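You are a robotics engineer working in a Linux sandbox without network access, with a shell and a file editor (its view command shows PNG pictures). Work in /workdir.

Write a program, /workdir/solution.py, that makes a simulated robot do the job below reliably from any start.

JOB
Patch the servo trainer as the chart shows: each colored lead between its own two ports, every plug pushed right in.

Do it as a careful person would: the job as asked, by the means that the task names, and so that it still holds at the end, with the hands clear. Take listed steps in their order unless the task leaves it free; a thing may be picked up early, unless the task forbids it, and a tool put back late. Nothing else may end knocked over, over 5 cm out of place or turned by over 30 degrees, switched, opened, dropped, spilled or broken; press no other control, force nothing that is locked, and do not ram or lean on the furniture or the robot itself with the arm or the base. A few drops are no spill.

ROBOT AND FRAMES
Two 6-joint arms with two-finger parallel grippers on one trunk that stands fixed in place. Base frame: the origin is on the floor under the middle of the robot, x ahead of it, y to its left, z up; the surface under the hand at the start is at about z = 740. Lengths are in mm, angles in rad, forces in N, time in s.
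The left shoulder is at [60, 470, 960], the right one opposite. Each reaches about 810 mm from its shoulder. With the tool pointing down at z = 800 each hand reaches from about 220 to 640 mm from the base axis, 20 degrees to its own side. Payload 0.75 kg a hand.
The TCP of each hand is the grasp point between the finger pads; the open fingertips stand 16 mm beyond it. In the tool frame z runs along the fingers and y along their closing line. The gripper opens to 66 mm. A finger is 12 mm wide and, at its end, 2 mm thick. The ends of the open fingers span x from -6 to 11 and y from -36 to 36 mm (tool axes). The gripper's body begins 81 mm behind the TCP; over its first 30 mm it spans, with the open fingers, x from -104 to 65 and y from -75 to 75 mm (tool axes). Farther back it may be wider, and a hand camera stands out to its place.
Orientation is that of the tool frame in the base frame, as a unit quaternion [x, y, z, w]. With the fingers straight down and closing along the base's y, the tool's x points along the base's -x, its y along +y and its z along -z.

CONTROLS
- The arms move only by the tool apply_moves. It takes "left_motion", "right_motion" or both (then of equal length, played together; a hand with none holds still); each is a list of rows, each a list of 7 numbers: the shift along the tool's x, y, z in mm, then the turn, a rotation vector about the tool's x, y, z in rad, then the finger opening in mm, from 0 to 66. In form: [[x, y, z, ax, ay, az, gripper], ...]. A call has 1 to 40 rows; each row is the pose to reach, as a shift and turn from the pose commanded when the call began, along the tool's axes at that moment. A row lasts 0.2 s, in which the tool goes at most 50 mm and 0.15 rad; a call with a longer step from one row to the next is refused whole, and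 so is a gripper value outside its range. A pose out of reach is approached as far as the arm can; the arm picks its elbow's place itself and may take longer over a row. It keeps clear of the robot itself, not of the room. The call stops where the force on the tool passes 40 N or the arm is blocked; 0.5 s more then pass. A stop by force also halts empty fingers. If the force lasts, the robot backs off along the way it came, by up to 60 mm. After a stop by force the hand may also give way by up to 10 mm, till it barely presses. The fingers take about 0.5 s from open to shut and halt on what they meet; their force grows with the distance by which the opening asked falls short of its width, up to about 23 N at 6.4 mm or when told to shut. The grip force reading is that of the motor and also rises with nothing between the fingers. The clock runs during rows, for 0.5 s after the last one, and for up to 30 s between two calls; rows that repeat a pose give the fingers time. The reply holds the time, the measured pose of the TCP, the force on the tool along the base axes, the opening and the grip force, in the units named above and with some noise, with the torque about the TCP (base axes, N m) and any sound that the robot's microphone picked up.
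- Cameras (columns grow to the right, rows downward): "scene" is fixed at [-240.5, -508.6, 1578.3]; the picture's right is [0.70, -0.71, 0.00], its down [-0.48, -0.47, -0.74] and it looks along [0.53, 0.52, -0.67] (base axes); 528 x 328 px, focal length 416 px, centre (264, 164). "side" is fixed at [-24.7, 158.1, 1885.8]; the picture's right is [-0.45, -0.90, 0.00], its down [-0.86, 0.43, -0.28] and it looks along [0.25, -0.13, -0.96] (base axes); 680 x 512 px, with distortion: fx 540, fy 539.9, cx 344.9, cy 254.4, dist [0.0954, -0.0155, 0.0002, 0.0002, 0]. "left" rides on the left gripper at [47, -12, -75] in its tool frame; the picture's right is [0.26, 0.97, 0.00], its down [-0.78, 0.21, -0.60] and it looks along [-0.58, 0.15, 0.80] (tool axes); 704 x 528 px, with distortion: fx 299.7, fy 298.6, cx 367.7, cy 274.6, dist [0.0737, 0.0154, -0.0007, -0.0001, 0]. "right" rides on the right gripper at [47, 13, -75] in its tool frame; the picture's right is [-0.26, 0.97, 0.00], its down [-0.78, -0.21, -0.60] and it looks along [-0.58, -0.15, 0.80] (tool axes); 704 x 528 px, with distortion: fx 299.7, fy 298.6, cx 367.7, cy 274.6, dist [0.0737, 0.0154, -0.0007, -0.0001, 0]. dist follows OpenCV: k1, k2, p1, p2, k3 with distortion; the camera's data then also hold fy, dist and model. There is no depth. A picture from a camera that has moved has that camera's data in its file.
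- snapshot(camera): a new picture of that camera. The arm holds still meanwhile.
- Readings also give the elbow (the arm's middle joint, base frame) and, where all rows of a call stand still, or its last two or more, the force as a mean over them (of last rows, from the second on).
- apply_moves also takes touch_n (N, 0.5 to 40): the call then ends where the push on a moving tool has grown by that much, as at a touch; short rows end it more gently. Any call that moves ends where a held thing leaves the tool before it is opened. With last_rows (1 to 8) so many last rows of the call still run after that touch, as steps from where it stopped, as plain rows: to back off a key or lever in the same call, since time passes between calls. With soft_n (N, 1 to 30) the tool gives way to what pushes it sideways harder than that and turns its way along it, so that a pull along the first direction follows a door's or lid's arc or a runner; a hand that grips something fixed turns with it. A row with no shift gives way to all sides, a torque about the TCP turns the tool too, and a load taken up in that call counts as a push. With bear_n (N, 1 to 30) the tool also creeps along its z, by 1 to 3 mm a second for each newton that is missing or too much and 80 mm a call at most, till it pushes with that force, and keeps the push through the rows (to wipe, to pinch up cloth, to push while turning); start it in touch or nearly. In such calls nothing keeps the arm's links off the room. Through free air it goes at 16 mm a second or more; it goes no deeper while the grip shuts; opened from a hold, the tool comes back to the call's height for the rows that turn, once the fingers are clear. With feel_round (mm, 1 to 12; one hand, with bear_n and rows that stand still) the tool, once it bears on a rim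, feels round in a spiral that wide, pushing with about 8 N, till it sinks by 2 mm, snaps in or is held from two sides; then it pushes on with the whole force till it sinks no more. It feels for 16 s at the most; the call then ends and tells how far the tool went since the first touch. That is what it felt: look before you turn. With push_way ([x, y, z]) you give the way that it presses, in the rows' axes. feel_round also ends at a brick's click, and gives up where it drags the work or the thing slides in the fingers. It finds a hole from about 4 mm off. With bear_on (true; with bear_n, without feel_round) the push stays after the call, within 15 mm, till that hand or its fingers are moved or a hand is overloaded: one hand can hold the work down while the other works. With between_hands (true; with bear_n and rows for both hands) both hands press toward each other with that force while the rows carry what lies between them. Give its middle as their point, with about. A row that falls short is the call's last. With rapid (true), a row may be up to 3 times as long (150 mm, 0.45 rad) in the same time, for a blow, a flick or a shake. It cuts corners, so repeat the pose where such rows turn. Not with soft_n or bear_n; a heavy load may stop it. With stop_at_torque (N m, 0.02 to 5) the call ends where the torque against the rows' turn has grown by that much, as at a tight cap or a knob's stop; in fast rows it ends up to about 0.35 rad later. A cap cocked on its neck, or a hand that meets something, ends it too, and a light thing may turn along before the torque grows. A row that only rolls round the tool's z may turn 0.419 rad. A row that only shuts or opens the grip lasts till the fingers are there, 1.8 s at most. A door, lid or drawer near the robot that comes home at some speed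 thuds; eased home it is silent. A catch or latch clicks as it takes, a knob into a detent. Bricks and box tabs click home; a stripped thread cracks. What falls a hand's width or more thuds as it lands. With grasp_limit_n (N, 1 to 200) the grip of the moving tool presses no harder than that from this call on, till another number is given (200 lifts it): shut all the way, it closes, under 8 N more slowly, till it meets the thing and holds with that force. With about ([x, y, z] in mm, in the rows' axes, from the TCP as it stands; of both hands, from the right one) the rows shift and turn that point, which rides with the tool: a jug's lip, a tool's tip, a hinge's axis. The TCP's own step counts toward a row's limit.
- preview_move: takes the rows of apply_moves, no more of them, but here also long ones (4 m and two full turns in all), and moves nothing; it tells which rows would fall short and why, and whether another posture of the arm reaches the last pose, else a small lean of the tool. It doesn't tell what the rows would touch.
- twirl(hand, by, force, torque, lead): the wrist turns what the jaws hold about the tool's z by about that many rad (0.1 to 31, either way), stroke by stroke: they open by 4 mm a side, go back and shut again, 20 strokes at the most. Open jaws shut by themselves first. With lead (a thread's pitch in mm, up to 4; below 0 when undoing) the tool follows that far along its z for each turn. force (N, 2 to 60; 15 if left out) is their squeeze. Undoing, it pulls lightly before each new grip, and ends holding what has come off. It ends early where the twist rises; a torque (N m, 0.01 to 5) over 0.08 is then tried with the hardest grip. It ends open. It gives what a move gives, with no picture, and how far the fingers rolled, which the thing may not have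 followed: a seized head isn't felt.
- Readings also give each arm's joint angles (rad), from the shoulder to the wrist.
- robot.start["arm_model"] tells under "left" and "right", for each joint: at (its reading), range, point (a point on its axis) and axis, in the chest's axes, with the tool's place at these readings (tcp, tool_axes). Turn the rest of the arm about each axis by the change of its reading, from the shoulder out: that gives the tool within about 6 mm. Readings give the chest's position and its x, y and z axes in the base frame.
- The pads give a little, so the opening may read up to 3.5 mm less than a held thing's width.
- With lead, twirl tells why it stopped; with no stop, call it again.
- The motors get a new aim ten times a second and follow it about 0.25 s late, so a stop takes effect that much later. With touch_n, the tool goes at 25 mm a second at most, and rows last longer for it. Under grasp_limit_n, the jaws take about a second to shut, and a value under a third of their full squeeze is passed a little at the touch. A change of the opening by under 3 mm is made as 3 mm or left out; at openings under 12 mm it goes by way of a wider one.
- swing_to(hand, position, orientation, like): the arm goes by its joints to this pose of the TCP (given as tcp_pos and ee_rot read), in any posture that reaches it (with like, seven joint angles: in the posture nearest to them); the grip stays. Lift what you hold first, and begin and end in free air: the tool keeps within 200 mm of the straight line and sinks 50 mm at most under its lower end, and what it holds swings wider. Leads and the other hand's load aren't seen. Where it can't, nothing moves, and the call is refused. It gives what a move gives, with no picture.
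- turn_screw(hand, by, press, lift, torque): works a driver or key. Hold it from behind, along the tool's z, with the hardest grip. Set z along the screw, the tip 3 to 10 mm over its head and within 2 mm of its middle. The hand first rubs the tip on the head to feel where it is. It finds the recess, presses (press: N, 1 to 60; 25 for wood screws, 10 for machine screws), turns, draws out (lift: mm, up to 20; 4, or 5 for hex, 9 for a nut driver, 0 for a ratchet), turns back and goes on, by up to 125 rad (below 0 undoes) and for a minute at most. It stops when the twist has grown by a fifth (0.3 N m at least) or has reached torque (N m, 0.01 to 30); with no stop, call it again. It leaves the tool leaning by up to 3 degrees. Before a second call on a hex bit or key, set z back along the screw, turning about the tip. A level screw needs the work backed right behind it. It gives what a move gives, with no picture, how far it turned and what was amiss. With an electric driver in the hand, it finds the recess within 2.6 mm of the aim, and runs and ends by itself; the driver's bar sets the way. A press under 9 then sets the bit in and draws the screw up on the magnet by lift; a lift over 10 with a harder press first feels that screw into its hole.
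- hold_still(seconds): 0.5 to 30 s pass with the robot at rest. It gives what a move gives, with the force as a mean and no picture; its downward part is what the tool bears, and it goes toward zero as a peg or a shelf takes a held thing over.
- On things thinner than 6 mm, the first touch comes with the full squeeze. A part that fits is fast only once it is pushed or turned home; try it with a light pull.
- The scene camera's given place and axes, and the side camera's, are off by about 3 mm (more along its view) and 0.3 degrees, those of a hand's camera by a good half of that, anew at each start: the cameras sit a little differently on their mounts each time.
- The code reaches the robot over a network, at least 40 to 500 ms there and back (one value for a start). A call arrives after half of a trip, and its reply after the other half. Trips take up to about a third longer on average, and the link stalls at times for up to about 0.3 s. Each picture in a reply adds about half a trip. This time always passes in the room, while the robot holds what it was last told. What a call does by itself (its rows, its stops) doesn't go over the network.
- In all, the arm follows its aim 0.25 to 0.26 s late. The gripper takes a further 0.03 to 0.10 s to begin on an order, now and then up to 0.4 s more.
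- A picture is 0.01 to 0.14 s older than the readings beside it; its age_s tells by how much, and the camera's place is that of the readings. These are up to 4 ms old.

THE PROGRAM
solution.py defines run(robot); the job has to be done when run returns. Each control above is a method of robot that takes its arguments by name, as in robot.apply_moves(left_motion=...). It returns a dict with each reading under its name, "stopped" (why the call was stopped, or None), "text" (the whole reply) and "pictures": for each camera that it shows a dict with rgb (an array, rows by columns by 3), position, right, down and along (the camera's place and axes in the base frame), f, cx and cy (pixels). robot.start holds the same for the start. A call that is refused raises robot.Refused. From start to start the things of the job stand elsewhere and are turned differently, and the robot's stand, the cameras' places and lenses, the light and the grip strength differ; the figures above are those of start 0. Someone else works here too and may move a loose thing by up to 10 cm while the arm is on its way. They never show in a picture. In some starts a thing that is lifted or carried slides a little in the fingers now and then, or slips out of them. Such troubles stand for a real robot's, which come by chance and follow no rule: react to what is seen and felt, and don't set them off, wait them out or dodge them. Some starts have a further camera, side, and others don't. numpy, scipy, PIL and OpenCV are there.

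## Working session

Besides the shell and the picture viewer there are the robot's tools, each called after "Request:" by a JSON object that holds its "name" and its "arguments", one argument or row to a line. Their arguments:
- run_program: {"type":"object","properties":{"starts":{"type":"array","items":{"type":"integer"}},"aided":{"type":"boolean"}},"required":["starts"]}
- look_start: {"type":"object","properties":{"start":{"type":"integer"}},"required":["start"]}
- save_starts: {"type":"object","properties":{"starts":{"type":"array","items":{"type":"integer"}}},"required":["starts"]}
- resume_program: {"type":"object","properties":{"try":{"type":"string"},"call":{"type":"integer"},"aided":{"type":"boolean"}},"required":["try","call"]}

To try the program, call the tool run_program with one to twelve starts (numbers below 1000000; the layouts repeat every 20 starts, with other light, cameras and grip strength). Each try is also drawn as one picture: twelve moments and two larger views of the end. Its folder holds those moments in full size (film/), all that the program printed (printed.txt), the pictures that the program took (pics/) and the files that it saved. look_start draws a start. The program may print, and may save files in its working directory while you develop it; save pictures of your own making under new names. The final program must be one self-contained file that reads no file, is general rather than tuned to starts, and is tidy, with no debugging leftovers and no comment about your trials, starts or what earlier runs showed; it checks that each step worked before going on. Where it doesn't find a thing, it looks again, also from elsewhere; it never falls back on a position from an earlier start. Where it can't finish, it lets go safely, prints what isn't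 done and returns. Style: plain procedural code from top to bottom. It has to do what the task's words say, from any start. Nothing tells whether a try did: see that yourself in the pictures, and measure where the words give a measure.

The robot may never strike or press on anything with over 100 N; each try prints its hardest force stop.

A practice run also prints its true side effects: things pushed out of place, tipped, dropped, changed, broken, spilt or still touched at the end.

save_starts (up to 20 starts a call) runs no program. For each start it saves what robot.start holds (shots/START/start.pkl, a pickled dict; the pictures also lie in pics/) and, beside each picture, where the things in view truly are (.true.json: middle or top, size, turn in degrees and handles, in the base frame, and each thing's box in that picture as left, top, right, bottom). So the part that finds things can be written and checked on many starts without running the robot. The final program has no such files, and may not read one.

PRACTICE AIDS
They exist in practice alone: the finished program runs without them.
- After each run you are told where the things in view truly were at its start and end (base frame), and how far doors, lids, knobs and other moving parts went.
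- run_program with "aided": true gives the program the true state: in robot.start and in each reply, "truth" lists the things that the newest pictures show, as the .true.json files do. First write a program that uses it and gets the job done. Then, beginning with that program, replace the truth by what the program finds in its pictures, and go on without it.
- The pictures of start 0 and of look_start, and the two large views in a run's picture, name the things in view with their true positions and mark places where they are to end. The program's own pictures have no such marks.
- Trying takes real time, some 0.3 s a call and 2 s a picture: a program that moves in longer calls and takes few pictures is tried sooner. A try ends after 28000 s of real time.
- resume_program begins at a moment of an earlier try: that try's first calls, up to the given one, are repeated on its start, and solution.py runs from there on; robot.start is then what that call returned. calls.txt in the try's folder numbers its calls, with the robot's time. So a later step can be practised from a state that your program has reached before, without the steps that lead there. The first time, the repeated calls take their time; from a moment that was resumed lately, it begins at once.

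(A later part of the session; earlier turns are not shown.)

```bash
cd /workdir; cat src/c_trainer.py src/d_hand.py src/e_plug.py
```

```text
# ---------------------------------------------------------------- the trainer

def local(t):
    return inv(S["trainer"]) @ t


def trainer_edges():
    """Points on the printed edges, with the way from dark to light and the face's normal."""
    front, top = [-1, 0, 0], [0, 0, 1]
    rows = []
    for y in PORT_Y:
        for angle in np.arange(16) * np.pi / 8:
            out = np.array([0, np.cos(angle), np.sin(angle)])
            rows.append([np.array([0, y, PORT_Z]) + RING_R * out, -out, front])
    for first, last in MODULES:
        high, low = PORT_Y[first] + PANEL_HALF, PORT_Y[last] - PANEL_HALF
        for y in np.linspace(low + 6, high - 6, int((high - low) / 8)):
            rows.append([[0, y, PANEL_Z[1]], [0, 0, 1], front])
            rows.append([[0, y, PANEL_Z[0]], [0, 0, -1], front])
            rows.append([[LABEL_X[0], y, BOX_SIZE[2]], [-1, 0, 0], top])
            rows.append([[LABEL_X[1], y, BOX_SIZE[2]], [1, 0, 0], top])
        for y, way in ((high, 1), (low, -1)):
            if abs(y) < PORT_Y[0]:
                for u in np.linspace(0.1, 0.9, 14):
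                    rows.append([[0, y, PANEL_Z[0] + u * np.ptp(PANEL_Z)], [0, way, 0], front])
                    rows.append([[LABEL_X[0] + u * np.ptp(LABEL_X), y, BOX_SIZE[2]], [0, way, 0], top])
    return np.array(rows, float).transpose(1, 0, 2)


EDGES, EDGE_WAYS, EDGE_FACES = trainer_edges()


def edges_in_view(view, seen):
    """Pixels, normals and visibility of the edges, for the trainer's pose in the camera's frame."""
    points = carry(seen, EDGES)
    rot = seen[:3, :3].T
    uv = pixels(view, points)
    along = pixels(view, points + 0.1 * np.cross(EDGE_FACES, EDGE_WAYS) @ rot) - uv
    across = pixels(view, points + 0.1 * EDGE_WAYS @ rot) - uv
    normals = np.c_[-along[:, 1], along[:, 0]]
    normals *= (np.sign((normals * across).sum(1)) / (np.linalg.norm(normals, axis=1) + 1e-9))[:, None]
    facing = ((EDGE_FACES @ rot) * points).sum(1) < -0.3 * np.linalg.norm(points, axis=1)
    clear = sample(view["clear"], uv, 0.0) > 0.99 if "clear" in view else np.isfinite(sample(view["gray"], uv))
    return uv, normals, facing & clear & (points[:, 2] > 20)


def track_trainer(view, seen, spans, prior=(30.0, 0.2)):
    """Fit the trainer's pose in the camera's frame to the picture's edges."""
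    weights = 1.0 / np.repeat(prior, 3)
    first = seen
    for span in spans:
        uv, normals, visible = edges_in_view(view, seen)
        offset, peak, level, ok = edge_search(view["gray"], uv, normals, span)
        ok &= visible & (peak > 0.08 * level) & (peak > 2.5)
        if ok.sum() < 12:
            return {"seen": seen, "hits": 0, "share": 0.0}
        target, normals, points = (uv + offset[:, None] * normals)[ok], normals[ok], EDGES[ok]
        for _ in range(4):
            at = carry(seen, points)
            here = pixels(view, at)
            miss = ((here - target) * normals).sum(1)
            slope = np.stack([((pixels(view, at + 0.01 * e) - here) * normals).sum(1) * 100 for e in np.eye(3)], 1)
            jac = np.c_[slope, np.cross(at, slope)]
            trust = 1 / (1 + (miss * 6 / span) ** 2) / 0.3
            info = jac.T @ (jac * trust[:, None])
            step = np.linalg.solve(info + np.diag(weights ** 2),
                                   -jac.T @ (miss * trust) - weights ** 2 * untwist(seen @ inv(first)))
            seen = twist(step) @ seen
    hits = int((np.abs(miss) < 0.7).sum())
    return {"seen": seen, "hits": hits, "share": hits / visible.sum(), "info": info}


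def trainer_guesses(view, count=4):
    """Likely trainer poses: its dark labels on the white top, matched in a view from above."""
    scale = 3.0
    xs, ys = np.meshgrid(np.arange(-21, 87, scale), np.arange(-348, 349, scale), indexing="ij")
    template = ((xs > 0) & (np.abs(ys) < BOX_SIZE[1])).astype(np.float32)
    template[(xs <= 0) | (np.abs(ys) >= BOX_SIZE[1])] = 0.5
    for first, last in MODULES:
        template[(xs > LABEL_X[0]) & (xs < LABEL_X[1]) & (ys < PORT_Y[first] + PANEL_HALF)
                 & (ys > PORT_Y[last] - PANEL_HALF)] = 0.0
    template = cv2.GaussianBlur(template, (0, 0), 0.8)
    template -= cv2.GaussianBlur(template, (0, 0), 3.0)
    gx, gy = np.meshgrid(np.arange(300, 850, scale), np.arange(-650, 750, scale), indexing="ij")
    grid = np.stack([gx, gy, np.full_like(gx, TABLE_Z + BOX_SIZE[2])], -1)
    found = []
    for yaw in np.arange(-20, 20.1, 1.0):
        frame = shift(550, 0, 0) @ turn("z", yaw) @ shift(-550, 0, 0)
        flat = np.log(sample(view["gray"], project(view, carry(frame, grid)), 60.0) + 20)
        flat = np.clip(flat - cv2.GaussianBlur(flat, (0, 0), 3.0), -0.3, 0.3)
        match = cv2.matchTemplate(flat, template, cv2.TM_CCORR)
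        for _ in range(2):
            i, j = np.unravel_index(match.argmax(), match.shape)
            found.append((match[i, j], frame @ shift(gx[i, j] - xs[0, 0], gy[i, j] - ys[0, 0], TABLE_Z)))
            match[max(i - 5, 0):i + 6, max(j - 10, 0):j + 11] = -np.inf
    guesses = []
    for _, guess in sorted(found, key=lambda item: -item[0]):
        if all(np.linalg.norm(guess[:3, 3] - known[:3, 3]) > 25 for known in guesses):
            guesses.append(guess)
    return guesses[:count]


def sight_trainer(view, trainer, doubt):
    """Fit the trainer in a hand's picture; the hand may be turned by up to doubt from where it seems."""
    expected = inv(view["pose"]) @ trainer
    if doubt < 0.02:
        return track_trainer(view, expected, (4, 3, 2, 2), (3.0, 0.02))
    _, normals, visible = edges_in_view(view, expected)
    soft = np.log(cv2.GaussianBlur(view["gray"], (0, 0), 2.5) + 15)
    slopes = np.dstack(np.gradient(soft)[::-1])
    steps = np.arange(-doubt, doubt + 1e-6, 0.016)
    turns = np.stack(np.meshgrid(steps, steps, steps[::2]), -1).reshape(-1, 3)
    pivot = inv(S[view["hand"]]["mount"])[:3, 3]
    points = carry(expected, EDGES[visible][::2]) - pivot
    moved = points @ Rotation.from_rotvec(turns).as_matrix().transpose(0, 2, 1) + pivot
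    rise = (sample(slopes, pixels(view, moved), 0.0) * normals[visible][::2]).sum(-1)
    score = np.clip(rise, -0.04, 0.04).sum(1)
    fits = []
    for _ in range(10):
        best = turns[score.argmax()]
        score[np.abs(turns - best).max(1) < 0.02] = -np.inf
        seen = pose(pos=pivot) @ twist(np.r_[0, 0, 0, best]) @ pose(pos=-pivot) @ expected
        fits.append(track_trainer(view, seen, (8, 6, 6, 4, 3, 2, 2), (12.0, 0.05)))
    return max(fits, key=lambda fit: fit["hits"])


def add_sight(view, fit):
    if fit["hits"] < 60 or fit["share"] < 0.55:
        return False
    spread = 3 * np.linalg.inv(fit["info"] + np.eye(6) * 1e-4) + np.diag(np.repeat([0.25, 0.001], 3) ** 2)
    S["sights"].append({"hand": view["hand"], "q": view["q"], "seen": fit["seen"],
                        "weight": np.linalg.cholesky(np.linalg.inv(spread)).T})
    return True


def calibrate():
    """Fit the trainer's place and each arm's joint and tool errors to all sights of the trainer."""
    arm_spread = [0.012, 0.008, 0.008, 0.04, 0.04, 0.04, 3, 3, 3, 0.01, 0.01, 0.04]
    spread = np.r_[1e3, 1e3, 1.0, 1.0, arm_spread, arm_spread]

    def placed(x):
        return pose(about_z(x[3]), [x[0], x[1], TABLE_Z + x[2]])

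    def misses(x):
        out = []
        for sight in S["sights"]:
            hand = sight["hand"]
            camera = true_pose(hand, sight["q"], x[4:16] if hand == "left" else x[16:]) @ S[hand]["mount"]
            miss = sight["weight"] @ untwist(inv(camera) @ placed(x) @ inv(sight["seen"]))
            out.append(miss / (1 + miss @ miss / 40) ** 0.35)
        return np.r_[np.ravel(out), x / spread]

    trainer = S["trainer"]
    x = np.r_[trainer[:3, 3] - [0, 0, TABLE_Z], np.radians(heading(trainer)), S["left"]["errors"], S["right"]["errors"]]
    x = least_squares(misses, x, x_scale=np.minimum(spread, 5), max_nfev=12).x
    S["trainer"], S["left"]["errors"], S["right"]["errors"] = placed(x), x[4:16], x[16:]
    return np.linalg.norm(misses(x)[:-len(x)].reshape(-1, 6), axis=1)


# ---------------------------------------------------------------- the fingers

FINGER_BLADE = [(7, 0, 16), (7, 2, 16), (-3, 0, 16), (-3, 2, 16), (12.7, 14, -12), (12, 2.7, -12), (16, 26, -35),
                (16, 5, -35), (-22, 26, -35), (-21.5, 5, -35), (-31, 7, -58), (-31, 30, -58), (16, 30, -58)]
FINGER_ROOT = [(16, 5, -35), (16, 26, -35), (24, 6, -44), (24, 29, -44), (28, 7, -54), (28, 30, -54), (27, 7, -63),
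               (27, 30, -63), (18, 7, -80), (18, 30, -80), (-26, 7, -80), (-26, 30, -80), (-31, 7, -58), (-31, 30, -58)]
FINGER_EDGES = (((-2.7, -0.15, 16), (-21.3, 5.1, -35), (-1, -1, 0)), ((6.9, 1.95, 16), (12.75, 13.75, -12), (1, 1, 0)))


def on_finger(points, side, opening):
    return (np.array(points, float) + [0, opening / 2, 0]) * [1, side, 1]


def find_fingers(views):
    """Correct the camera's place on the hand by the outline of the fingers in its pictures."""
    arm, view = S[views[0]["hand"]], views[0]
    brightest = np.max([each["gray"] for each in views], axis=0)
    opening = np.mean([each["opening"] for each in views])
    points, ways, outs = [], [], []
    for side in (-1, 1):
        for tip, root, out in FINGER_EDGES:
            tip, root = on_finger([tip, root], side, opening)
            for u in np.linspace(0.1, 0.95, 14):
                points.append(tip + u * (root - tip))
                ways.append(0.01 * (root - tip))
                outs.append(np.array(out) * [0.1, 0.1 * side, 0])
    points = np.array(points)

    def seen(at):
        return pixels(view, carry(inv(arm["nominal mount"]), at))

    along = seen(points + ways) - seen(points)
    normals = np.c_[-along[:, 1], along[:, 0]] / np.linalg.norm(along, axis=1)[:, None]
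    normals *= np.sign(((seen(points + outs) - seen(points)) * normals).sum(1))[:, None]
    off = np.zeros(3)
    for span in (22, 12, 6, 3, 2):
        offset, peak, _, ok = edge_search(brightest, seen(points + off), normals, span)
        ok &= peak > 5
        target = seen(points + off) + offset[:, None] * normals
        off = least_squares(lambda x: np.r_[((seen(points + x) - target) * normals).sum(1)[ok], x * 0.05],
                            off, loss="cauchy", f_scale=span / 5).x
    if ok.sum() >= 30:
        arm["mount"] = pose(pos=-off) @ arm["nominal mount"]
    return off, ok.sum()


def clear_of_fingers(view):
    """1 where the picture is not hidden by the hand's own fingers."""
    clear = np.ones(view["gray"].shape, np.float32)
    steps = np.linspace(0, 1, 8)[:, None]
    for side in (-1, 1):
        for part in (FINGER_BLADE, FINGER_ROOT):
            corners = carry(inv(S[view["hand"]]["mount"]), on_finger(part, side, view["opening"]))
            points = (corners[:, None, None] * steps + corners[None, :, None] * (1 - steps)).reshape(-1, 3)
            outline = cv2.convexHull(pixels(view, points[points[:, 2] > 3]).round().astype(np.int32))
            cv2.fillConvexPoly(clear, outline, 0.0)
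    return cv2.erode(clear, np.ones((3, 3), np.uint8))



# ---------------------------------------------------------------- seeing the plugs

HUES = {"red": (3, 19, 0.35), "orange": (-42, 21, 0.3), "yellow": (-82, 16, 0.35),
        "green": (-156, 36, 0.22), "blue": (122, 25, 0.5)}
COLORS = tuple(HUES) + ("black",)
BODY_R, BODY_HALF, PIN_R, PIN_TIP, TAIL = 7.0, 17.0, 3.0, 47.0, -27.0
SIDES, FRONT, REAR, PIN, TIP = range(5)


def ramp(x, low, high):
    return np.clip((x - low) / (high - low), 0, 1)


def color_masks(relative):
    """How much each pixel, given relative to the ground's color, looks like each lead."""
    level = np.log(np.maximum(relative, 0) + 0.035)
    red, blue = level[..., 0] - level[..., 1], level[..., 2] - level[..., 1]
    strength, hue, shade = np.hypot(red, blue), np.degrees(np.arctan2(blue, red)), relative.mean(-1)
    masks = {color: ramp(np.abs(wrap(hue - middle)), width + 4, width - 4) * ramp(strength, 0.6 * least, 1.4 * least)
             for color, (middle, width, least) in HUES.items()}
    hollow = cv2.morphologyEx(level[..., 0], cv2.MORPH_BLACKHAT, np.ones((45, 45), np.uint8))
    deep = ramp(shade, 0.25, 0.15) * ramp(hollow + blue - red, 0.1, 0.3)
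    dark = (ramp(shade, 0.65, 0.45) * np.maximum(ramp(blue - red, 0.0, 0.15), deep)
            * ramp(strength, 0.75, 0.55) * (1 - masks["green"]))
    ridge = cv2.morphologyEx(level.max(-1), cv2.MORPH_BLACKHAT, np.ones((7, 7), np.uint8))
    colored = cv2.dilate(np.max(list(masks.values()), axis=0), np.ones((7, 7), np.uint8))
    masks["black"] = np.maximum(dark, ramp(ridge, 0.25, 0.55) * (1 - colored))
    return {color: mask.astype(np.float32) for color, mask in masks.items()}


def add_colors(view):
    """Add the colors relative to the table's, and a mask for each lead, to a view."""
    if "masks" in view:
        return
    rgb = cv2.GaussianBlur(view["rgb"], (0, 0), 0.6)
    x, y = np.meshgrid(np.arange(-270, -15, 6), np.arange(-480, 480, 6))
    uv = project(view, carry(S["trainer"], np.stack([x, y, 0 * x], -1)))
    table = sample(rgb, uv[sample(view["clear"], uv, 0.0) > 0.99])
    table = table[np.isfinite(table).all(1)]
    if len(table) > 80:
        S[view["hand"]]["table"] = np.median(table[table.sum(1) >= np.median(table.sum(1))], axis=0)
    view["relative"] = rgb / S[view["hand"]]["table"]
    view["masks"], view["signals"] = color_masks(view["relative"]), {}


def color_signal(view, color):
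    """A picture that is high on this lead and, for the bright colors, zero on the table and its shadows."""
    relative = view["relative"]
    if color == "black":
        return -0.5 * np.log(relative.mean(2) + 0.1)
    hue = np.radians(HUES[color][0])
    return relative @ np.float32([np.cos(hue), -np.cos(hue) - np.sin(hue), np.sin(hue)]) / (relative.mean(2) + 0.3)


def body_section():
    """Points round the body's section, a square with round corners, and their outward ways."""
    angles = np.arange(72) * np.pi / 36
    ring = np.c_[0 * angles, np.cos(angles), np.sin(angles)]
    ring *= 6.85 / (np.abs(ring) ** 3.6).sum(1, keepdims=True) ** (1 / 3.6)
    outs = ring * np.abs(ring) ** 1.6
    return ring, outs / np.linalg.norm(outs, axis=1, keepdims=True)


SECTION, SECTION_OUTS = body_section()


def plug_outline(eye):
    """Points of a plug's outline as seen from eye, with their outward ways, their tangents and their parts."""
    toward, away = np.arctan2(eye[2], eye[1]), np.hypot(eye[1], eye[2])
    axis, rows = np.array([1.0, 0, 0]), []
    facing = (SECTION_OUTS * (eye - SECTION)).sum(1) > 0
    first = int(np.argmax(facing & ~np.roll(facing, 1)))
    last = first + facing.sum() - 1
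    for k, side in ((first, -1), (last % 72, 1)):
        rows += [[x * axis + SECTION[k], SECTION_OUTS[k], axis, [SIDES] * 3] for x in np.linspace(-15, 15, 12)]
        angle = toward + side * np.arccos(min(PIN_R / away, 1.0))
        out = np.array([0, np.cos(angle), np.sin(angle)])
        rows += [[x * axis + PIN_R * out, out, axis, [PIN] * 3] for x in np.linspace(22, 43, 8)]
    for end in (-1, 1):
        low, high = (last, first + 72) if end * eye[0] > BODY_HALF else (first, last)
        for k in (low + (high - low) * np.linspace(0.07, 0.93, 15)).round().astype(int) % 72:
            rows.append([end * (BODY_HALF - 0.4) * axis + 0.965 * SECTION[k], end * axis,
                         SECTION_OUTS[k, [0, 2, 1]] * [0, -1, 1], [FRONT if end > 0 else REAR] * 3])
    ball = (PIN_TIP - 2.7) * axis
    across = np.array([0, -np.sin(toward), np.cos(toward)])
    ahead = np.cross(across, eye - ball) / np.linalg.norm(eye - ball)
    ahead *= np.sign(ahead[0])
    for angle in np.linspace(-0.6, 0.6, 5):
        out = ahead * np.cos(angle) + across * np.sin(angle)
        rows.append([ball + PIN_R * out, out, across * np.cos(angle) - ahead * np.sin(angle), [TIP] * 3])
    points, outs, ways, parts = np.array(rows, float).transpose(1, 0, 2)
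    parts, rays = parts[:, 0], points - eye
    nearest = points - rays * ((points[:, 1:] * rays[:, 1:]).sum(1) / (rays[:, 1:] ** 2).sum(1))[:, None]
    off_axis = np.hypot(nearest[:, 1], nearest[:, 2])
    hidden = (parts == REAR) & (off_axis < 4.6) | (parts == FRONT) & (off_axis < 3.6) & (eye[0] > BODY_HALF)
    hidden |= (parts >= PIN) & (points[:, 0] - rays[:, 0] * BODY_R / away < BODY_HALF + 2)
    return points[~hidden], outs[~hidden], ways[~hidden], parts[~hidden]


def outline_in_view(view, color, signal, plug, span):
    """Match a plug's outline to the picture: points, their pixels, normals and parts, and how many are in sight."""
    points, outs, ways, parts = plug_outline((inv(plug) @ view["pose"])[:3, 3])
    uv, along, across = project(view, carry(plug, [points, points + 0.1 * ways, points + 0.1 * outs]))
    normals = (along - uv)[:, ::-1] * [-1, 1] / (np.linalg.norm(along - uv, axis=1)[:, None] + 1e-9)
    normals *= np.sign(((across - uv) * normals).sum(1))[:, None]
    clear = sample(view["clear"], uv, 0.0) > 0.99
    offset, peak, _, ok = edge_search(-signal, uv, normals, span)
    ok &= (peak > 0.035) & (sample(view["masks"][color], uv + (offset[:, None] - 2.5) * normals, 0.0) > 0.25)
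    dark_offset, dark_peak, level, dark_ok = darker = edge_search(view["gray"], uv, normals, span)
    sharp = dark_ok & (dark_peak > np.maximum(0.13 * level, 5)) & (parts == REAR) & ~(ok & (peak * level > dark_peak))
    offset, ok = np.where(sharp, dark_offset, offset), (ok | sharp) & (parts < PIN)
    if span <= 4:
        lighter = edge_search(-view["gray"], uv, normals, span)
        pin_offset, pin_peak, _, pin_ok = np.where(dark_peak > 0.7 * lighter[1], darker, lighter)
        offset = np.where(parts >= PIN, pin_offset, offset)
        ok |= (parts >= PIN) & (pin_ok > 0) & (pin_peak > 3)
    ok &= clear
    return points[ok], (uv + offset[:, None] * normals)[ok], normals[ok], parts[ok], int((clear & (parts < PIN)).sum())


def fit_plug(view, color, first, spread, spans, pin_weight=0.1, plug=None):
    """Fit a plug's pose to its outline; spread is the doubt of first along and about its three axes."""
    add_colors(view)
    if color not in view["signals"]:
        view["signals"][color] = color_signal(view, color)
    plug, bloom = first if plug is None else plug, 0.0
    weights = 1.0 / np.r_[spread, 0.5] ** 2
    for span in spans:
        points, target, normals, parts, in_sight = outline_in_view(view, color, view["signals"][color], plug, span)
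        for _ in range(3):
            here, *moved = project(view, carry(plug, points + 0.01 * np.eye(4, 3, -1)[:, None]))
            slope = ((moved - here) * normals).sum(-1).T * 100
            miss = ((here - target) * normals).sum(1) + bloom * (parts < PIN)
            jac = np.c_[slope, np.cross(points, slope), parts < PIN]
            trust = np.where(parts >= PIN, pin_weight, 1.0) / (1 + (miss * 2.5 / span) ** 2) / span ** 2
            step = np.linalg.solve(jac.T @ (jac * trust[:, None]) + np.diag(weights),
                                   -jac.T @ (miss * trust) - weights * np.r_[untwist(inv(first) @ plug), bloom])
            plug, bloom = plug @ twist(step), bloom + step[6]
    sides, front, rear, pin, tip = np.bincount(parts[np.abs(miss) < 1.3].astype(int), minlength=5).tolist()
    return {"pose": plug, "color": color, "hits": sides + front + rear, "share": (sides + front + rear) / max(in_sight, 1),
            "ends": front + rear, "rear": rear, "pin": pin + tip, "tip": tip}


def hits_box(eye, points, low, high):
    """Which rays from eye through the points pass through a box."""
    rays = np.where(np.abs(points - eye) < 1e-6, 1e-6, points - eye)
    a, b = (np.array(low) - eye) / rays, (np.array(high) - eye) / rays
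    return np.minimum(a, b).max(-1) < np.maximum(a, b).min(-1)


MAP_STEP = 1.5
MAP_X, MAP_Y = np.meshgrid(np.arange(-360, 120, MAP_STEP), np.arange(-680, 680, MAP_STEP), indexing="ij")


def on_map(layer, points):
    return sample(layer, (points[..., 1::-1] - [MAP_Y[0, 0], MAP_X[0, 0]]) / MAP_STEP, 0.0)


def flat_masks(view, height):
    """The leads' masks laid onto a level plane over the table, and where the view shows that plane."""
    add_colors(view)
    eye = (inv(S["trainer"]) @ view["pose"])[:3, 3]
    grid = np.stack([MAP_X, MAP_Y, np.full_like(MAP_X, height)], -1)
    near = np.hypot(MAP_X - eye[0], MAP_Y - eye[1]) < 1.6 * eye[2]
    uv = np.full(MAP_X.shape + (2,), -9.0)
    uv[near] = project(view, carry(S["trainer"], grid[near]))
    shown = sample(view["clear"], uv, 0.0) > 0.5
    for box in [((0, -BOX_SIZE[1], height - 1), BOX_SIZE)] + [plugged_box(port) for port in S["plugged"]]:
        shown[shown] = ~hits_box(eye, grid[shown], *box)
    return {color: sample(mask, uv, 0.0) * shown for color, mask in view["masks"].items()}, shown


def plugs_on_table(view, colors=COLORS, known=()):
    """The plugs that lie on the table in this picture, in the base frame; the known ones are looked for in their places too."""
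    flats = flat_masks(view, BODY_R)[0]
    along, across = np.meshgrid(np.arange(-15, 15.1, 3), np.arange(-5, 5.1, 2.5))
    body = np.c_[along.ravel(), across.ravel()]
    flanks = np.array([(a, b) for a in np.arange(-15, 15.1, 5) for b in (-13.0, 13.0)])
    shoulders = np.array([(a, b) for a in (-26.0, 26.0) for b in (-7.0, 7.0)])
    tries = np.stack(np.meshgrid(np.arange(-8, 9), np.arange(-8, 9), np.arange(0, 180, 7.5)), -1).reshape(-1, 3)
    cos, sin = np.cos(np.radians(tries[:, 2:])), np.sin(np.radians(tries[:, 2:]))
    plugs = []

    def filled(flat, i, j, marks):
        return sample(flat, np.stack([j + tries[:, 1:2] + (sin * marks[:, 0] + cos * marks[:, 1]) / MAP_STEP,
                                      i + tries[:, :1] + (cos * marks[:, 0] - sin * marks[:, 1]) / MAP_STEP], -1), 0.0).mean(1)

    for color in colors:
        flat = flats[color]
        thick = cv2.GaussianBlur(flat, (0, 0), 4.0 / MAP_STEP) - 0.7 * cv2.GaussianBlur(flat, (0, 0), 20.0 / MAP_STEP)
        for _ in range(8):
            i, j = np.unravel_index(thick.argmax(), thick.shape)
            if thick[i, j] < 0.4:
                break
            thick[max(i - 12, 0):i + 13, max(j - 12, 0):j + 13] = 0
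            score = filled(flat, i, j, body) - 0.6 * filled(flat, i, j, flanks) - 0.3 * filled(flat, i, j, shoulders)
            if score.max() < 0.35:
                continue
            di, dj, yaw = tries[score.argmax()]
            guess = shift(MAP_X[i, j] + di * MAP_STEP, MAP_Y[i, j] + dj * MAP_STEP, BODY_R) @ turn("z", yaw)
            plug = settle_plug(view, color, S["trainer"] @ guess)
            if plug and all(apart(plug["pose"], other["pose"]) > 12 for other in plugs):
                plugs.append(plug)
    for old in known:
        if all(apart(old["pose"], other["pose"]) > 12 for other in plugs):
            if on_map(flats[old["color"]], carry(local(old["pose"]), np.c_[body, 0 * body[:, 0]])).mean() > 0.3:
                plugs += filter(None, [settle_plug(view, old["color"], old["pose"])])
    return plugs


def cord_score(view, color, plug):
    """How much the picture shows a cord behind this plug, and none where its pin would end."""
    def band(stations, width):
        uv = project(view, carry(plug, [[[a, b, -1] for b in np.linspace(-width, width, 21)] for a in stations]))
        shown = sample(view["clear"], uv[:, 7], 0.0) > 0.5
        return (sample(view["masks"][color], uv, 0.0).max(1) - 0.5) @ shown / len(stations)

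    stations, width = (np.arange(54, 76, 2.0), 12) if color == "black" else (np.arange(26, 46, 2.0), 5)
    return band(-stations, width) - band(stations, width)


def settle_plug(view, color, guess):
    """Fit a plug that lies on the table, and tell which way its pin points."""
    size = view["f"][0] / apart(guess, view["pose"])
    wide = max(int(5 * size), 5)
    plug = fit_plug(view, color, guess, (10, 10, 0.5, 0.02, 0.01, 0.3), (wide, max(wide // 2, 5), 5))["pose"]
    score = cord_score(view, color, plug)
    plug = plug @ turn("z", 180 * (score < 0))
    fit = fit_plug(view, color, plug, (5, 5, 1.0, 0.06, 0.03, 0.2), (4, 3, 2, 2))
    fit.update(sure=abs(score), size=size)
    x, y = fit["pose"][:2, 3]
    plausible = fit["hits"] >= 20 and fit["share"] > (0.5 if size > 1.6 else 0.62) and fit["ends"] >= 4 and x > STAND_X + 2 and abs(y) < 610
    return fit if plausible else None
```

```bash
cd /workdir; cat src/f_route.py src/g_start.py src/h_chart.py src/dev.py
```

```text
# ---------------------------------------------------------------- keeping clear

FINGER_SECTIONS = np.array([(-80, -26, 18, 7, 30), (-55, -31, 28, 7, 30), (-35, -22, 16, 5, 26), (0, -9, 10, 1.5, 10),
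                            (16, -3, 7, 0, 2)])
HAND_BLOCKS = (((-40, -75, -110), (28, 75, -75)), ((35, -28, -100), (62, 28, -68)),
               ((-118, -22, -140), (-40, 22, -85)), ((-40, -45, -200), (40, 45, -110)))
FIXTURES = (((0, -BOX_SIZE[1], -10), BOX_SIZE), ((35, -358, -10), (65, 358, 12)),
            ((52, -300, 0), (106, -247, 122)), ((135, -600, 0), (400, 600, 300)))
STAND_X, STAND_Z = 180.0, 840.0
HAND_Y, ELBOW_Y, ELBOW_X = 600.0, 520.0, -130.0


def block_points(low, high, step):
    axes = [np.linspace(a, b, int((b - a) / step) + 2) for a, b in zip(low, high)]
    return np.stack(np.meshgrid(*axes), -1).reshape(-1, 3)


def finger_points():
    rows = []
    for z in np.linspace(-80, 16, 17):
        front, back, inner, outer = (np.interp(z, FINGER_SECTIONS[:, 0], column) for column in FINGER_SECTIONS.T[1:])
        rows += [(x, y, z) for x in np.linspace(front, back, 4) for y in (inner, outer)]
    return np.array(rows)


BODY_POINTS = np.concatenate([block_points(low, high, 15) for low, high in HAND_BLOCKS])
FINGER_POINTS = finger_points()


def box_distance(points, low, high):
    beyond = np.maximum(np.subtract(low, points), np.subtract(points, high))
    return (np.linalg.norm(np.maximum(beyond, 0), axis=1) + np.minimum(beyond.max(1), 0)).min(initial=50.0)


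def plugged_box(port):
    return (TAIL - BODY_HALF - 4, PORT_Y[port] - 8, PORT_Z - 8), (0, PORT_Y[port] + 8, PORT_Z + 8)


def clearance(hand, q, opening, floor=-5.0, held=None):
    """The arm's least distance from the trainer, its plugs, the stand and the walls, and its fingers' from floor."""
    fingers = np.r_[on_finger(FINGER_POINTS, 1, opening), on_finger(FINGER_POINTS, -1, opening)]
    if held is not None:
        fingers = np.r_[fingers, carry(held, [(x, 0, 0) for x in (TAIL, 0, BODY_HALF, 32, PIN_TIP + 3)])]
    points, tool = np.r_[fingers, BODY_POINTS], true_pose(hand, q)
    local = carry(inv(S["trainer"]) @ tool, points)
    gaps = [local[:len(fingers), 2].min() - floor, local[len(fingers):, 2].min() - 18]
    near = local[(local[:, 0] > -80) & (local[:, 2] < 320)]
    gaps += [box_distance(near, *box) for box in FIXTURES + tuple(plugged_box(port) for port in S["plugged"])]
    by_motors, _, (_, _, elbow, *_) = arm_chain(hand, q)
    for frame in (tool, by_motors):
        placed = carry(frame, points)
        gaps += [np.maximum(placed[:, 0] - STAND_X, placed[:, 2] - STAND_Z).min(), HAND_Y - np.abs(placed[:, 1]).max()]
    return min(gaps + [ELBOW_Y - abs(elbow[1]), elbow[0] - ELBOW_X])


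def route(hand, start, goal, lift, step):
    """Postures from start to goal: the wrist's joints turn evenly while the TCP goes over an arch of this height."""
    first, last = motor_pose(hand, start)[:3, 3], motor_pose(hand, goal)[:3, 3]
    turning = np.abs(goal - start)[3:].sum()
    count = int(max((np.linalg.norm(last - first) + 2 * lift) / step, turning / 0.14)) + 2
    q, path = start, []
    for u in np.arange(1, count) / count:
        point = first + u * (last - first) + [0, 0, lift * np.sin(np.pi * u) ** 0.5]
        q = np.r_[q[:3], (start + u * (goal - start))[3:]]
        for _ in range(5):
            miss = point - motor_pose(hand, q)[:3, 3]
            jac = jacobian(hand, q)[:, :3]
            q[:3] += np.clip(np.linalg.solve(jac.T @ jac + 100 * np.eye(3), jac.T @ miss), -0.2, 0.2)
            q[2] = np.clip(q[2], 0.6, 2.9)
        path.append(q)
    return path + [goal]


def best_route(hand, start, goal, opening, step=40, held=None):
    """The lowest route that keeps clear, with its least clearance."""
    def room(q):
        return clearance(hand, q, opening, 20, held)

    wanted, best = min(room(start), room(goal), 15) - 1, None
    for lift in (0, 25, 60) if held is not None else (0, 25, 60, 120, 180):
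        path = route(hand, start, goal, lift, step)
        least = min(room(q) for q in path)
        if best is None or least > best[1] + 1:
            best = path, least
        if least >= wanted:
            break
    return best


def parking(hand):
    return joints_for(hand, tool_at([290, SIDE[hand] * 490, 1030], 0, 10))


def rise(hand):
    """Draw the hand straight up from wherever it is low."""
    here = hand_pose(hand)
    height = TABLE_Z + 110 - here[2, 3]
    if height > 10:
        go(hand, shift(0, 0, height) @ here, 15, rest=0)


def park(hand):
    if np.abs(S[hand]["q"] - parking(hand)).max() > 0.2:
        rise(hand)
        if not follow(hand, best_route(hand, S[hand]["q"], parking(hand), 66)[0], rest=0):
            swing(hand, parking(hand))


def travel(hand, goal, grip):
    """Take an empty hand to a posture, once the other hand is out of the way."""
    park(OTHER[hand])
    for _ in range(2):
        path, least = best_route(hand, S[hand]["q"], goal, max(grip, S[hand]["opening"]))
        if least > 0 and follow(hand, path, grip):
            return True
        say("travel failed", least)  #D
        park(hand)
        set_grip(hand, grip)
    return False


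def look_at(point, distance, tilts=(-7, 8, 22), yaws=(0,), hands=HANDS):
    """A picture with this point of the trainer's frame in its clear part, from the handiest side, or None."""
    point = carry(S["trainer"], point)
    options = []
    for hand, share, tilt, yaw, roll in itertools.product(hands, (1.0, 0.8, 0.65), tilts, yaws, (0, 15, 30)):
        tool = tool_at(np.zeros(3), yaw, tilt, -SIDE[hand] * roll) @ turn("z", SIDE[hand] * 15)
        tool[:3, 3] = point - carry(tool @ S[hand]["mount"], np.array([0, -0.51, 0.86]) * distance * share)
        q = posture(hand, tool)
        if q is not None:
            cost = strain(q) + 10 * (1 - share) + abs(tilt - tilts[0]) / 15 + roll / 15 + abs(yaw - yaws[0]) / 30
            options.append((cost + np.abs(q - S[hand]["q"])[:3].max(), hand, q))
    for _, hand, q in sorted(options, key=lambda option: option[0]):
        if clearance(hand, q, 66, 60) > 15:
            return look(hand) if travel(hand, q, 66) else None
    return None


# ---------------------------------------------------------------- getting bearings

BEARING_POSES = ((-210, 150, 260, -15, 40), (-140, 100, 190, -30, 40), (-120, 150, 130, 15, 35), (-190, 250, 110, -45, 20),
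                 (-140, 330, 140, -80, 25), (-190, 100, 100, 0, 5), (-130, 80, 125, 60, 30))


def likely_trainers(pictures):
    fits = []
    for picture in pictures:
        view = make_view(picture)
        for guess in trainer_guesses(view):
            fits.append((track_trainer(view, inv(view["pose"]) @ guess, (3, 2, 2), (5.0, 0.005))["hits"], guess))
    return [guess for _, guess in sorted(fits, key=lambda fit: -fit[0])]


def learn_hand(hand):
    """Look at the trainer from several postures to learn where this hand truly is."""
    views, found = [], 0
    for x, y, z, yaw, tilt in BEARING_POSES:
        place = [S["trainer"][0, 3] + x, SIDE[hand] * y, TABLE_Z + z]
        q = posture(hand, tool_at(place, SIDE[hand] * yaw, tilt))
        if q is None or clearance(hand, q, 66, 40) < 10 or not travel(hand, q, 66):
            continue
        views.append(look(hand))
        fit = sight_trainer(views[-1], S["trainer"], 0.05 if found else 0.13)
        say(hand, "sight", fit["hits"], round(fit["share"], 2))  #D
        if add_sight(views[-1], fit):
            found += 1
            calibrate()
        elif not found and len(views) == 2:
            break
    if found < 3:
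        return False
    off = find_fingers(views)
    miss = calibrate()
    say(hand, off, miss, S["trainer"][:3, 3], S[hand]["errors"] * np.repeat([57.3, 57.3, 1, 57.3], 3))  #D
    return True


def get_bearings(robot):
    """Find the trainer and calibrate both hands on it."""
    for hand in HANDS:
        set_up_arm(hand, robot.start)
    take_readings(robot.start)
    for hand in HANDS:
        swing(hand, parking(hand))
    pictures = [robot.start["pictures"][name] for name in ("side", "scene") if name in robot.start["pictures"]]
    for attempt in range(4):
        if attempt:
            camera = ("scene", "left", "right")[attempt - 1]
            pictures = [S["robot"].snapshot(camera=camera)["pictures"][camera]]
        S["trainer"], S["sights"] = likely_trainers(pictures)[0], []
        say("trainer guess", S["trainer"][:3, 3])  #D
        if all(learn_hand(hand) for hand in HANDS):
            return True
        for hand in HANDS:
            S[hand]["errors"] = np.zeros(12)
            swing(hand, parking(hand))
    return False


# ---------------------------------------------------------------- the chart

CHART_X, CHART_Z = 245.0, 190.0


def wiring_in(view):
    """Each color's two ports, from the chart's row of dots, which is spaced like the ports; None if unreadable."""
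    y, z = np.meshgrid(np.arange(450, -450, -1.0), np.arange(CHART_Z + 170, CHART_Z - 130, -1.0))
    uv = project(view, carry(S["trainer"], np.stack([np.full_like(y, CHART_X), y, z], -1)))
    rgb = cv2.GaussianBlur(sample(view["rgb"], uv, 0.0), (0, 0), 1.2) + 5
    ink = rgb / cv2.morphologyEx(rgb, cv2.MORPH_CLOSE, np.ones((25, 25), np.uint8))
    ink[sample(view["clear"], uv, 0.0) < 0.99] = 1.0
    red, blue = ink[..., 0] - ink[..., 1], ink[..., 2] - ink[..., 1]
    hue = np.degrees(np.arctan2(blue, red))
    nearest = np.argmin([np.abs(wrap(hue - middle)) for middle, _, _ in HUES.values()], axis=0)
    marks = [cv2.morphologyEx(((nearest == k) & (np.hypot(red, blue) > 0.17)).astype(np.uint8), cv2.MORPH_OPEN,
                              np.ones((3, 3), np.uint8)) for k in range(len(HUES))]
    rows, columns = y.shape
    lines = []
    for slope in np.arange(-0.16, 0.161, 0.005):
        across = np.clip((np.arange(rows)[:, None] + slope * (np.arange(columns) - columns / 2)).round().astype(int), 0, rows - 1)
        sheared = np.array([mark[across, np.arange(columns)] for mark in marks])
        runs = (sheared[..., 1:] > sheared[..., :-1]).sum(-1)
        for row in np.flatnonzero((runs == 2).all(0) & (sheared.sum(-1) < 45).all(0)):
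            lines.append((int(sheared[:, row].sum()), sheared[:, row], ink[across[row], np.arange(columns)].mean(1)))
    for _, profiles, shade in sorted(lines, key=lambda item: -item[0])[:20]:
        dots = sorted((np.mean(run), color) for profile, color in zip(profiles, HUES)
                      for run in ndimage.value_indices(ndimage.label(profile)[0], ignore_value=0).values())
        if len(dots) != 10:
            continue
        at, fits = np.array([column for column, _ in dots]), []
        for black in itertools.combinations(range(12), 2):
            others = np.delete(np.arange(12), black)
            a, b, c = np.linalg.lstsq(np.c_[PORT_Y[others], np.ones(10), -at * PORT_Y[others]], at, rcond=None)[0]
            expected = (a * PORT_Y + b) / (c * PORT_Y + 1)
            if np.interp(expected[list(black)], np.arange(columns), shade).max() < 0.6:
                fits.append((np.abs(expected[others] - at).max(), black, others))
        if fits and min(fit[0] for fit in fits) < 3.5:
            _, black, others = min(fits, key=lambda fit: fit[0])
            return {"black": black, **{color: tuple(int(port) for port, dot in zip(others, dots) if dot[1] == color)
                                       for color in HUES}}
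    return None


def read_chart():
    """Look at the chart, from other places too if need be, till two readings agree."""
    readings = []
    for y, distance, z in ((-40, 400, 0), (40, 400, 0), (0, 450, -30), (-120, 450, 0), (120, 450, 0), (0, 350, 30)):
        view = look_at((CHART_X, y, CHART_Z + z), distance, tilts=(60, 50, 70))
        wiring = view and wiring_in(view)
        if wiring and wiring in readings:
            return wiring
        readings += [wiring] if wiring else []
    return readings[0] if len(readings) == 1 else None

import pickle,time as _time
np.set_printoptions(suppress=True,linewidth=200,precision=1)
LOG=[]
_f=open('log.txt','w')
def say(*a):
    print(f"[{S.get('calls',0)} v{len(VIEWS)-1}]",*a,file=_f);_f.flush()
def wrap_robot(robot):
    class W: pass
    w=W();w.Refused=robot.Refused;w.start=robot.start
    def mk(n):
        def f(**k):
            r=getattr(robot,n)(**k);S['calls']=S.get('calls',0)+1;S['t']=r.get('time',S.get('t',0))
            LOG.append((n,k,{a:b for a,b in r.items() if a!='pictures'}))
            if 'thud' in str(r.get('heard','')): say('THUD',r['heard'])
            if r.get('stopped') or 'short' in r['text']: say('STOP',r['stopped'],[l for l in r['text'].split('\n') if not l.startswith(('left_','right_','chest','time','left j','right j','stop'))])
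            return r
        return f
    for n in ('apply_moves','snapshot','swing_to','hold_still','preview_move'): setattr(w,n,mk(n))
    return w
VIEWS=[]
_look=look
def look(hand):
    v=_look(hand);VIEWS.append({**{k:x for k,x in v.items() if k not in('rgb','gray','clear')},'jpg':cv2.imencode('.png',v['rgb'].astype(np.uint8))[1],'call':S['calls'],'held':S[hand].get('held'),'plugged':dict(S['plugged'])});say('look',len(VIEWS)-1,hand[0]) if False else None;return v
_check_grip=check_grip
def true_plug(color,near):
    t=[x for x in LOG[-1][2].get('truth',[]) if x['name']==color+' plug']
    return min(t,key=lambda x:np.linalg.norm(np.array(x['centre'])-near)) if t else None
def check_grip(view,color,*a):
    ok=_check_grip(view,color,*a);hand=view['hand'];P=true_pose(hand,view['q'])@S[hand]['held'];c=carry(P,[10,0,0])
    t=true_plug(color,c)
    if t:
        tr=S['trainer'][:3,3];F=shift(470 if tr[0]<495 else 520,round((tr[1]-10)/50)*50+10,740);L=local(P)
        say('   TRUTH centre est-true',carry(L,[10,0,0])-carry(inv(F),t['centre']),'true',carry(inv(F),t['centre']),'tilt',t.get('tilt'),'yaw',t.get('yaw'),t.get('foot_top_z'),'est pitch',round(np.degrees(np.arcsin(L[2,0])),1),'head',round(heading(L),1))
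    return ok
def dump():
    pickle.dump((LOG,VIEWS,state()),open('log.pkl','wb'))
def resume(robot,path):
    S.update(pickle.load(open('/workdir/runs/'+path+'/log.pkl','rb'))[2]);S['robot']=wrap_robot(robot)
def extra(r): return [l for l in r['text'].split('\n') if not l.startswith(('left_','right_','chest','time','left j','right j'))]

def state(): return {**{k:v for k,v in S.items() if k!='robot'},'lying':[{**p,'view':None} for p in S['lying']]}
def where(p):T=local(p);return f"({T[0,3]:.0f},{T[1,3]:.0f},{T[2,3]:.1f},{heading(T):.0f})"
def brief(f): return f"h{f['hits']} s{f['share']:.2f} e{f['ends']} r{f['rear']} p{f['pin']} t{f['tip']}"
STATES={}
_next_job=next_job
def next_job():
    import copy;st=state();st['cords']={c:(m*255).astype(np.uint8) for c,m in st['cords'].items()};STATES[S['calls']]=zlib.compress(pickle.dumps(st),1);return _next_job()
import zlib
_run=run
def run(robot):
    try: _run(robot)
    finally: dump();pickle.dump(STATES,open('states.pkl','wb'));say('END',S.get('t'),sorted(S['home']))
def resume(robot,path,call):
    S.update(pickle.loads(zlib.decompress(pickle.load(open('/workdir/runs/'+path+'/states.pkl','rb'))[call])));S['robot']=wrap_robot(robot)
    S['cords']={c:m.astype(np.float32)/255 for c,m in S['cords'].items()}
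```

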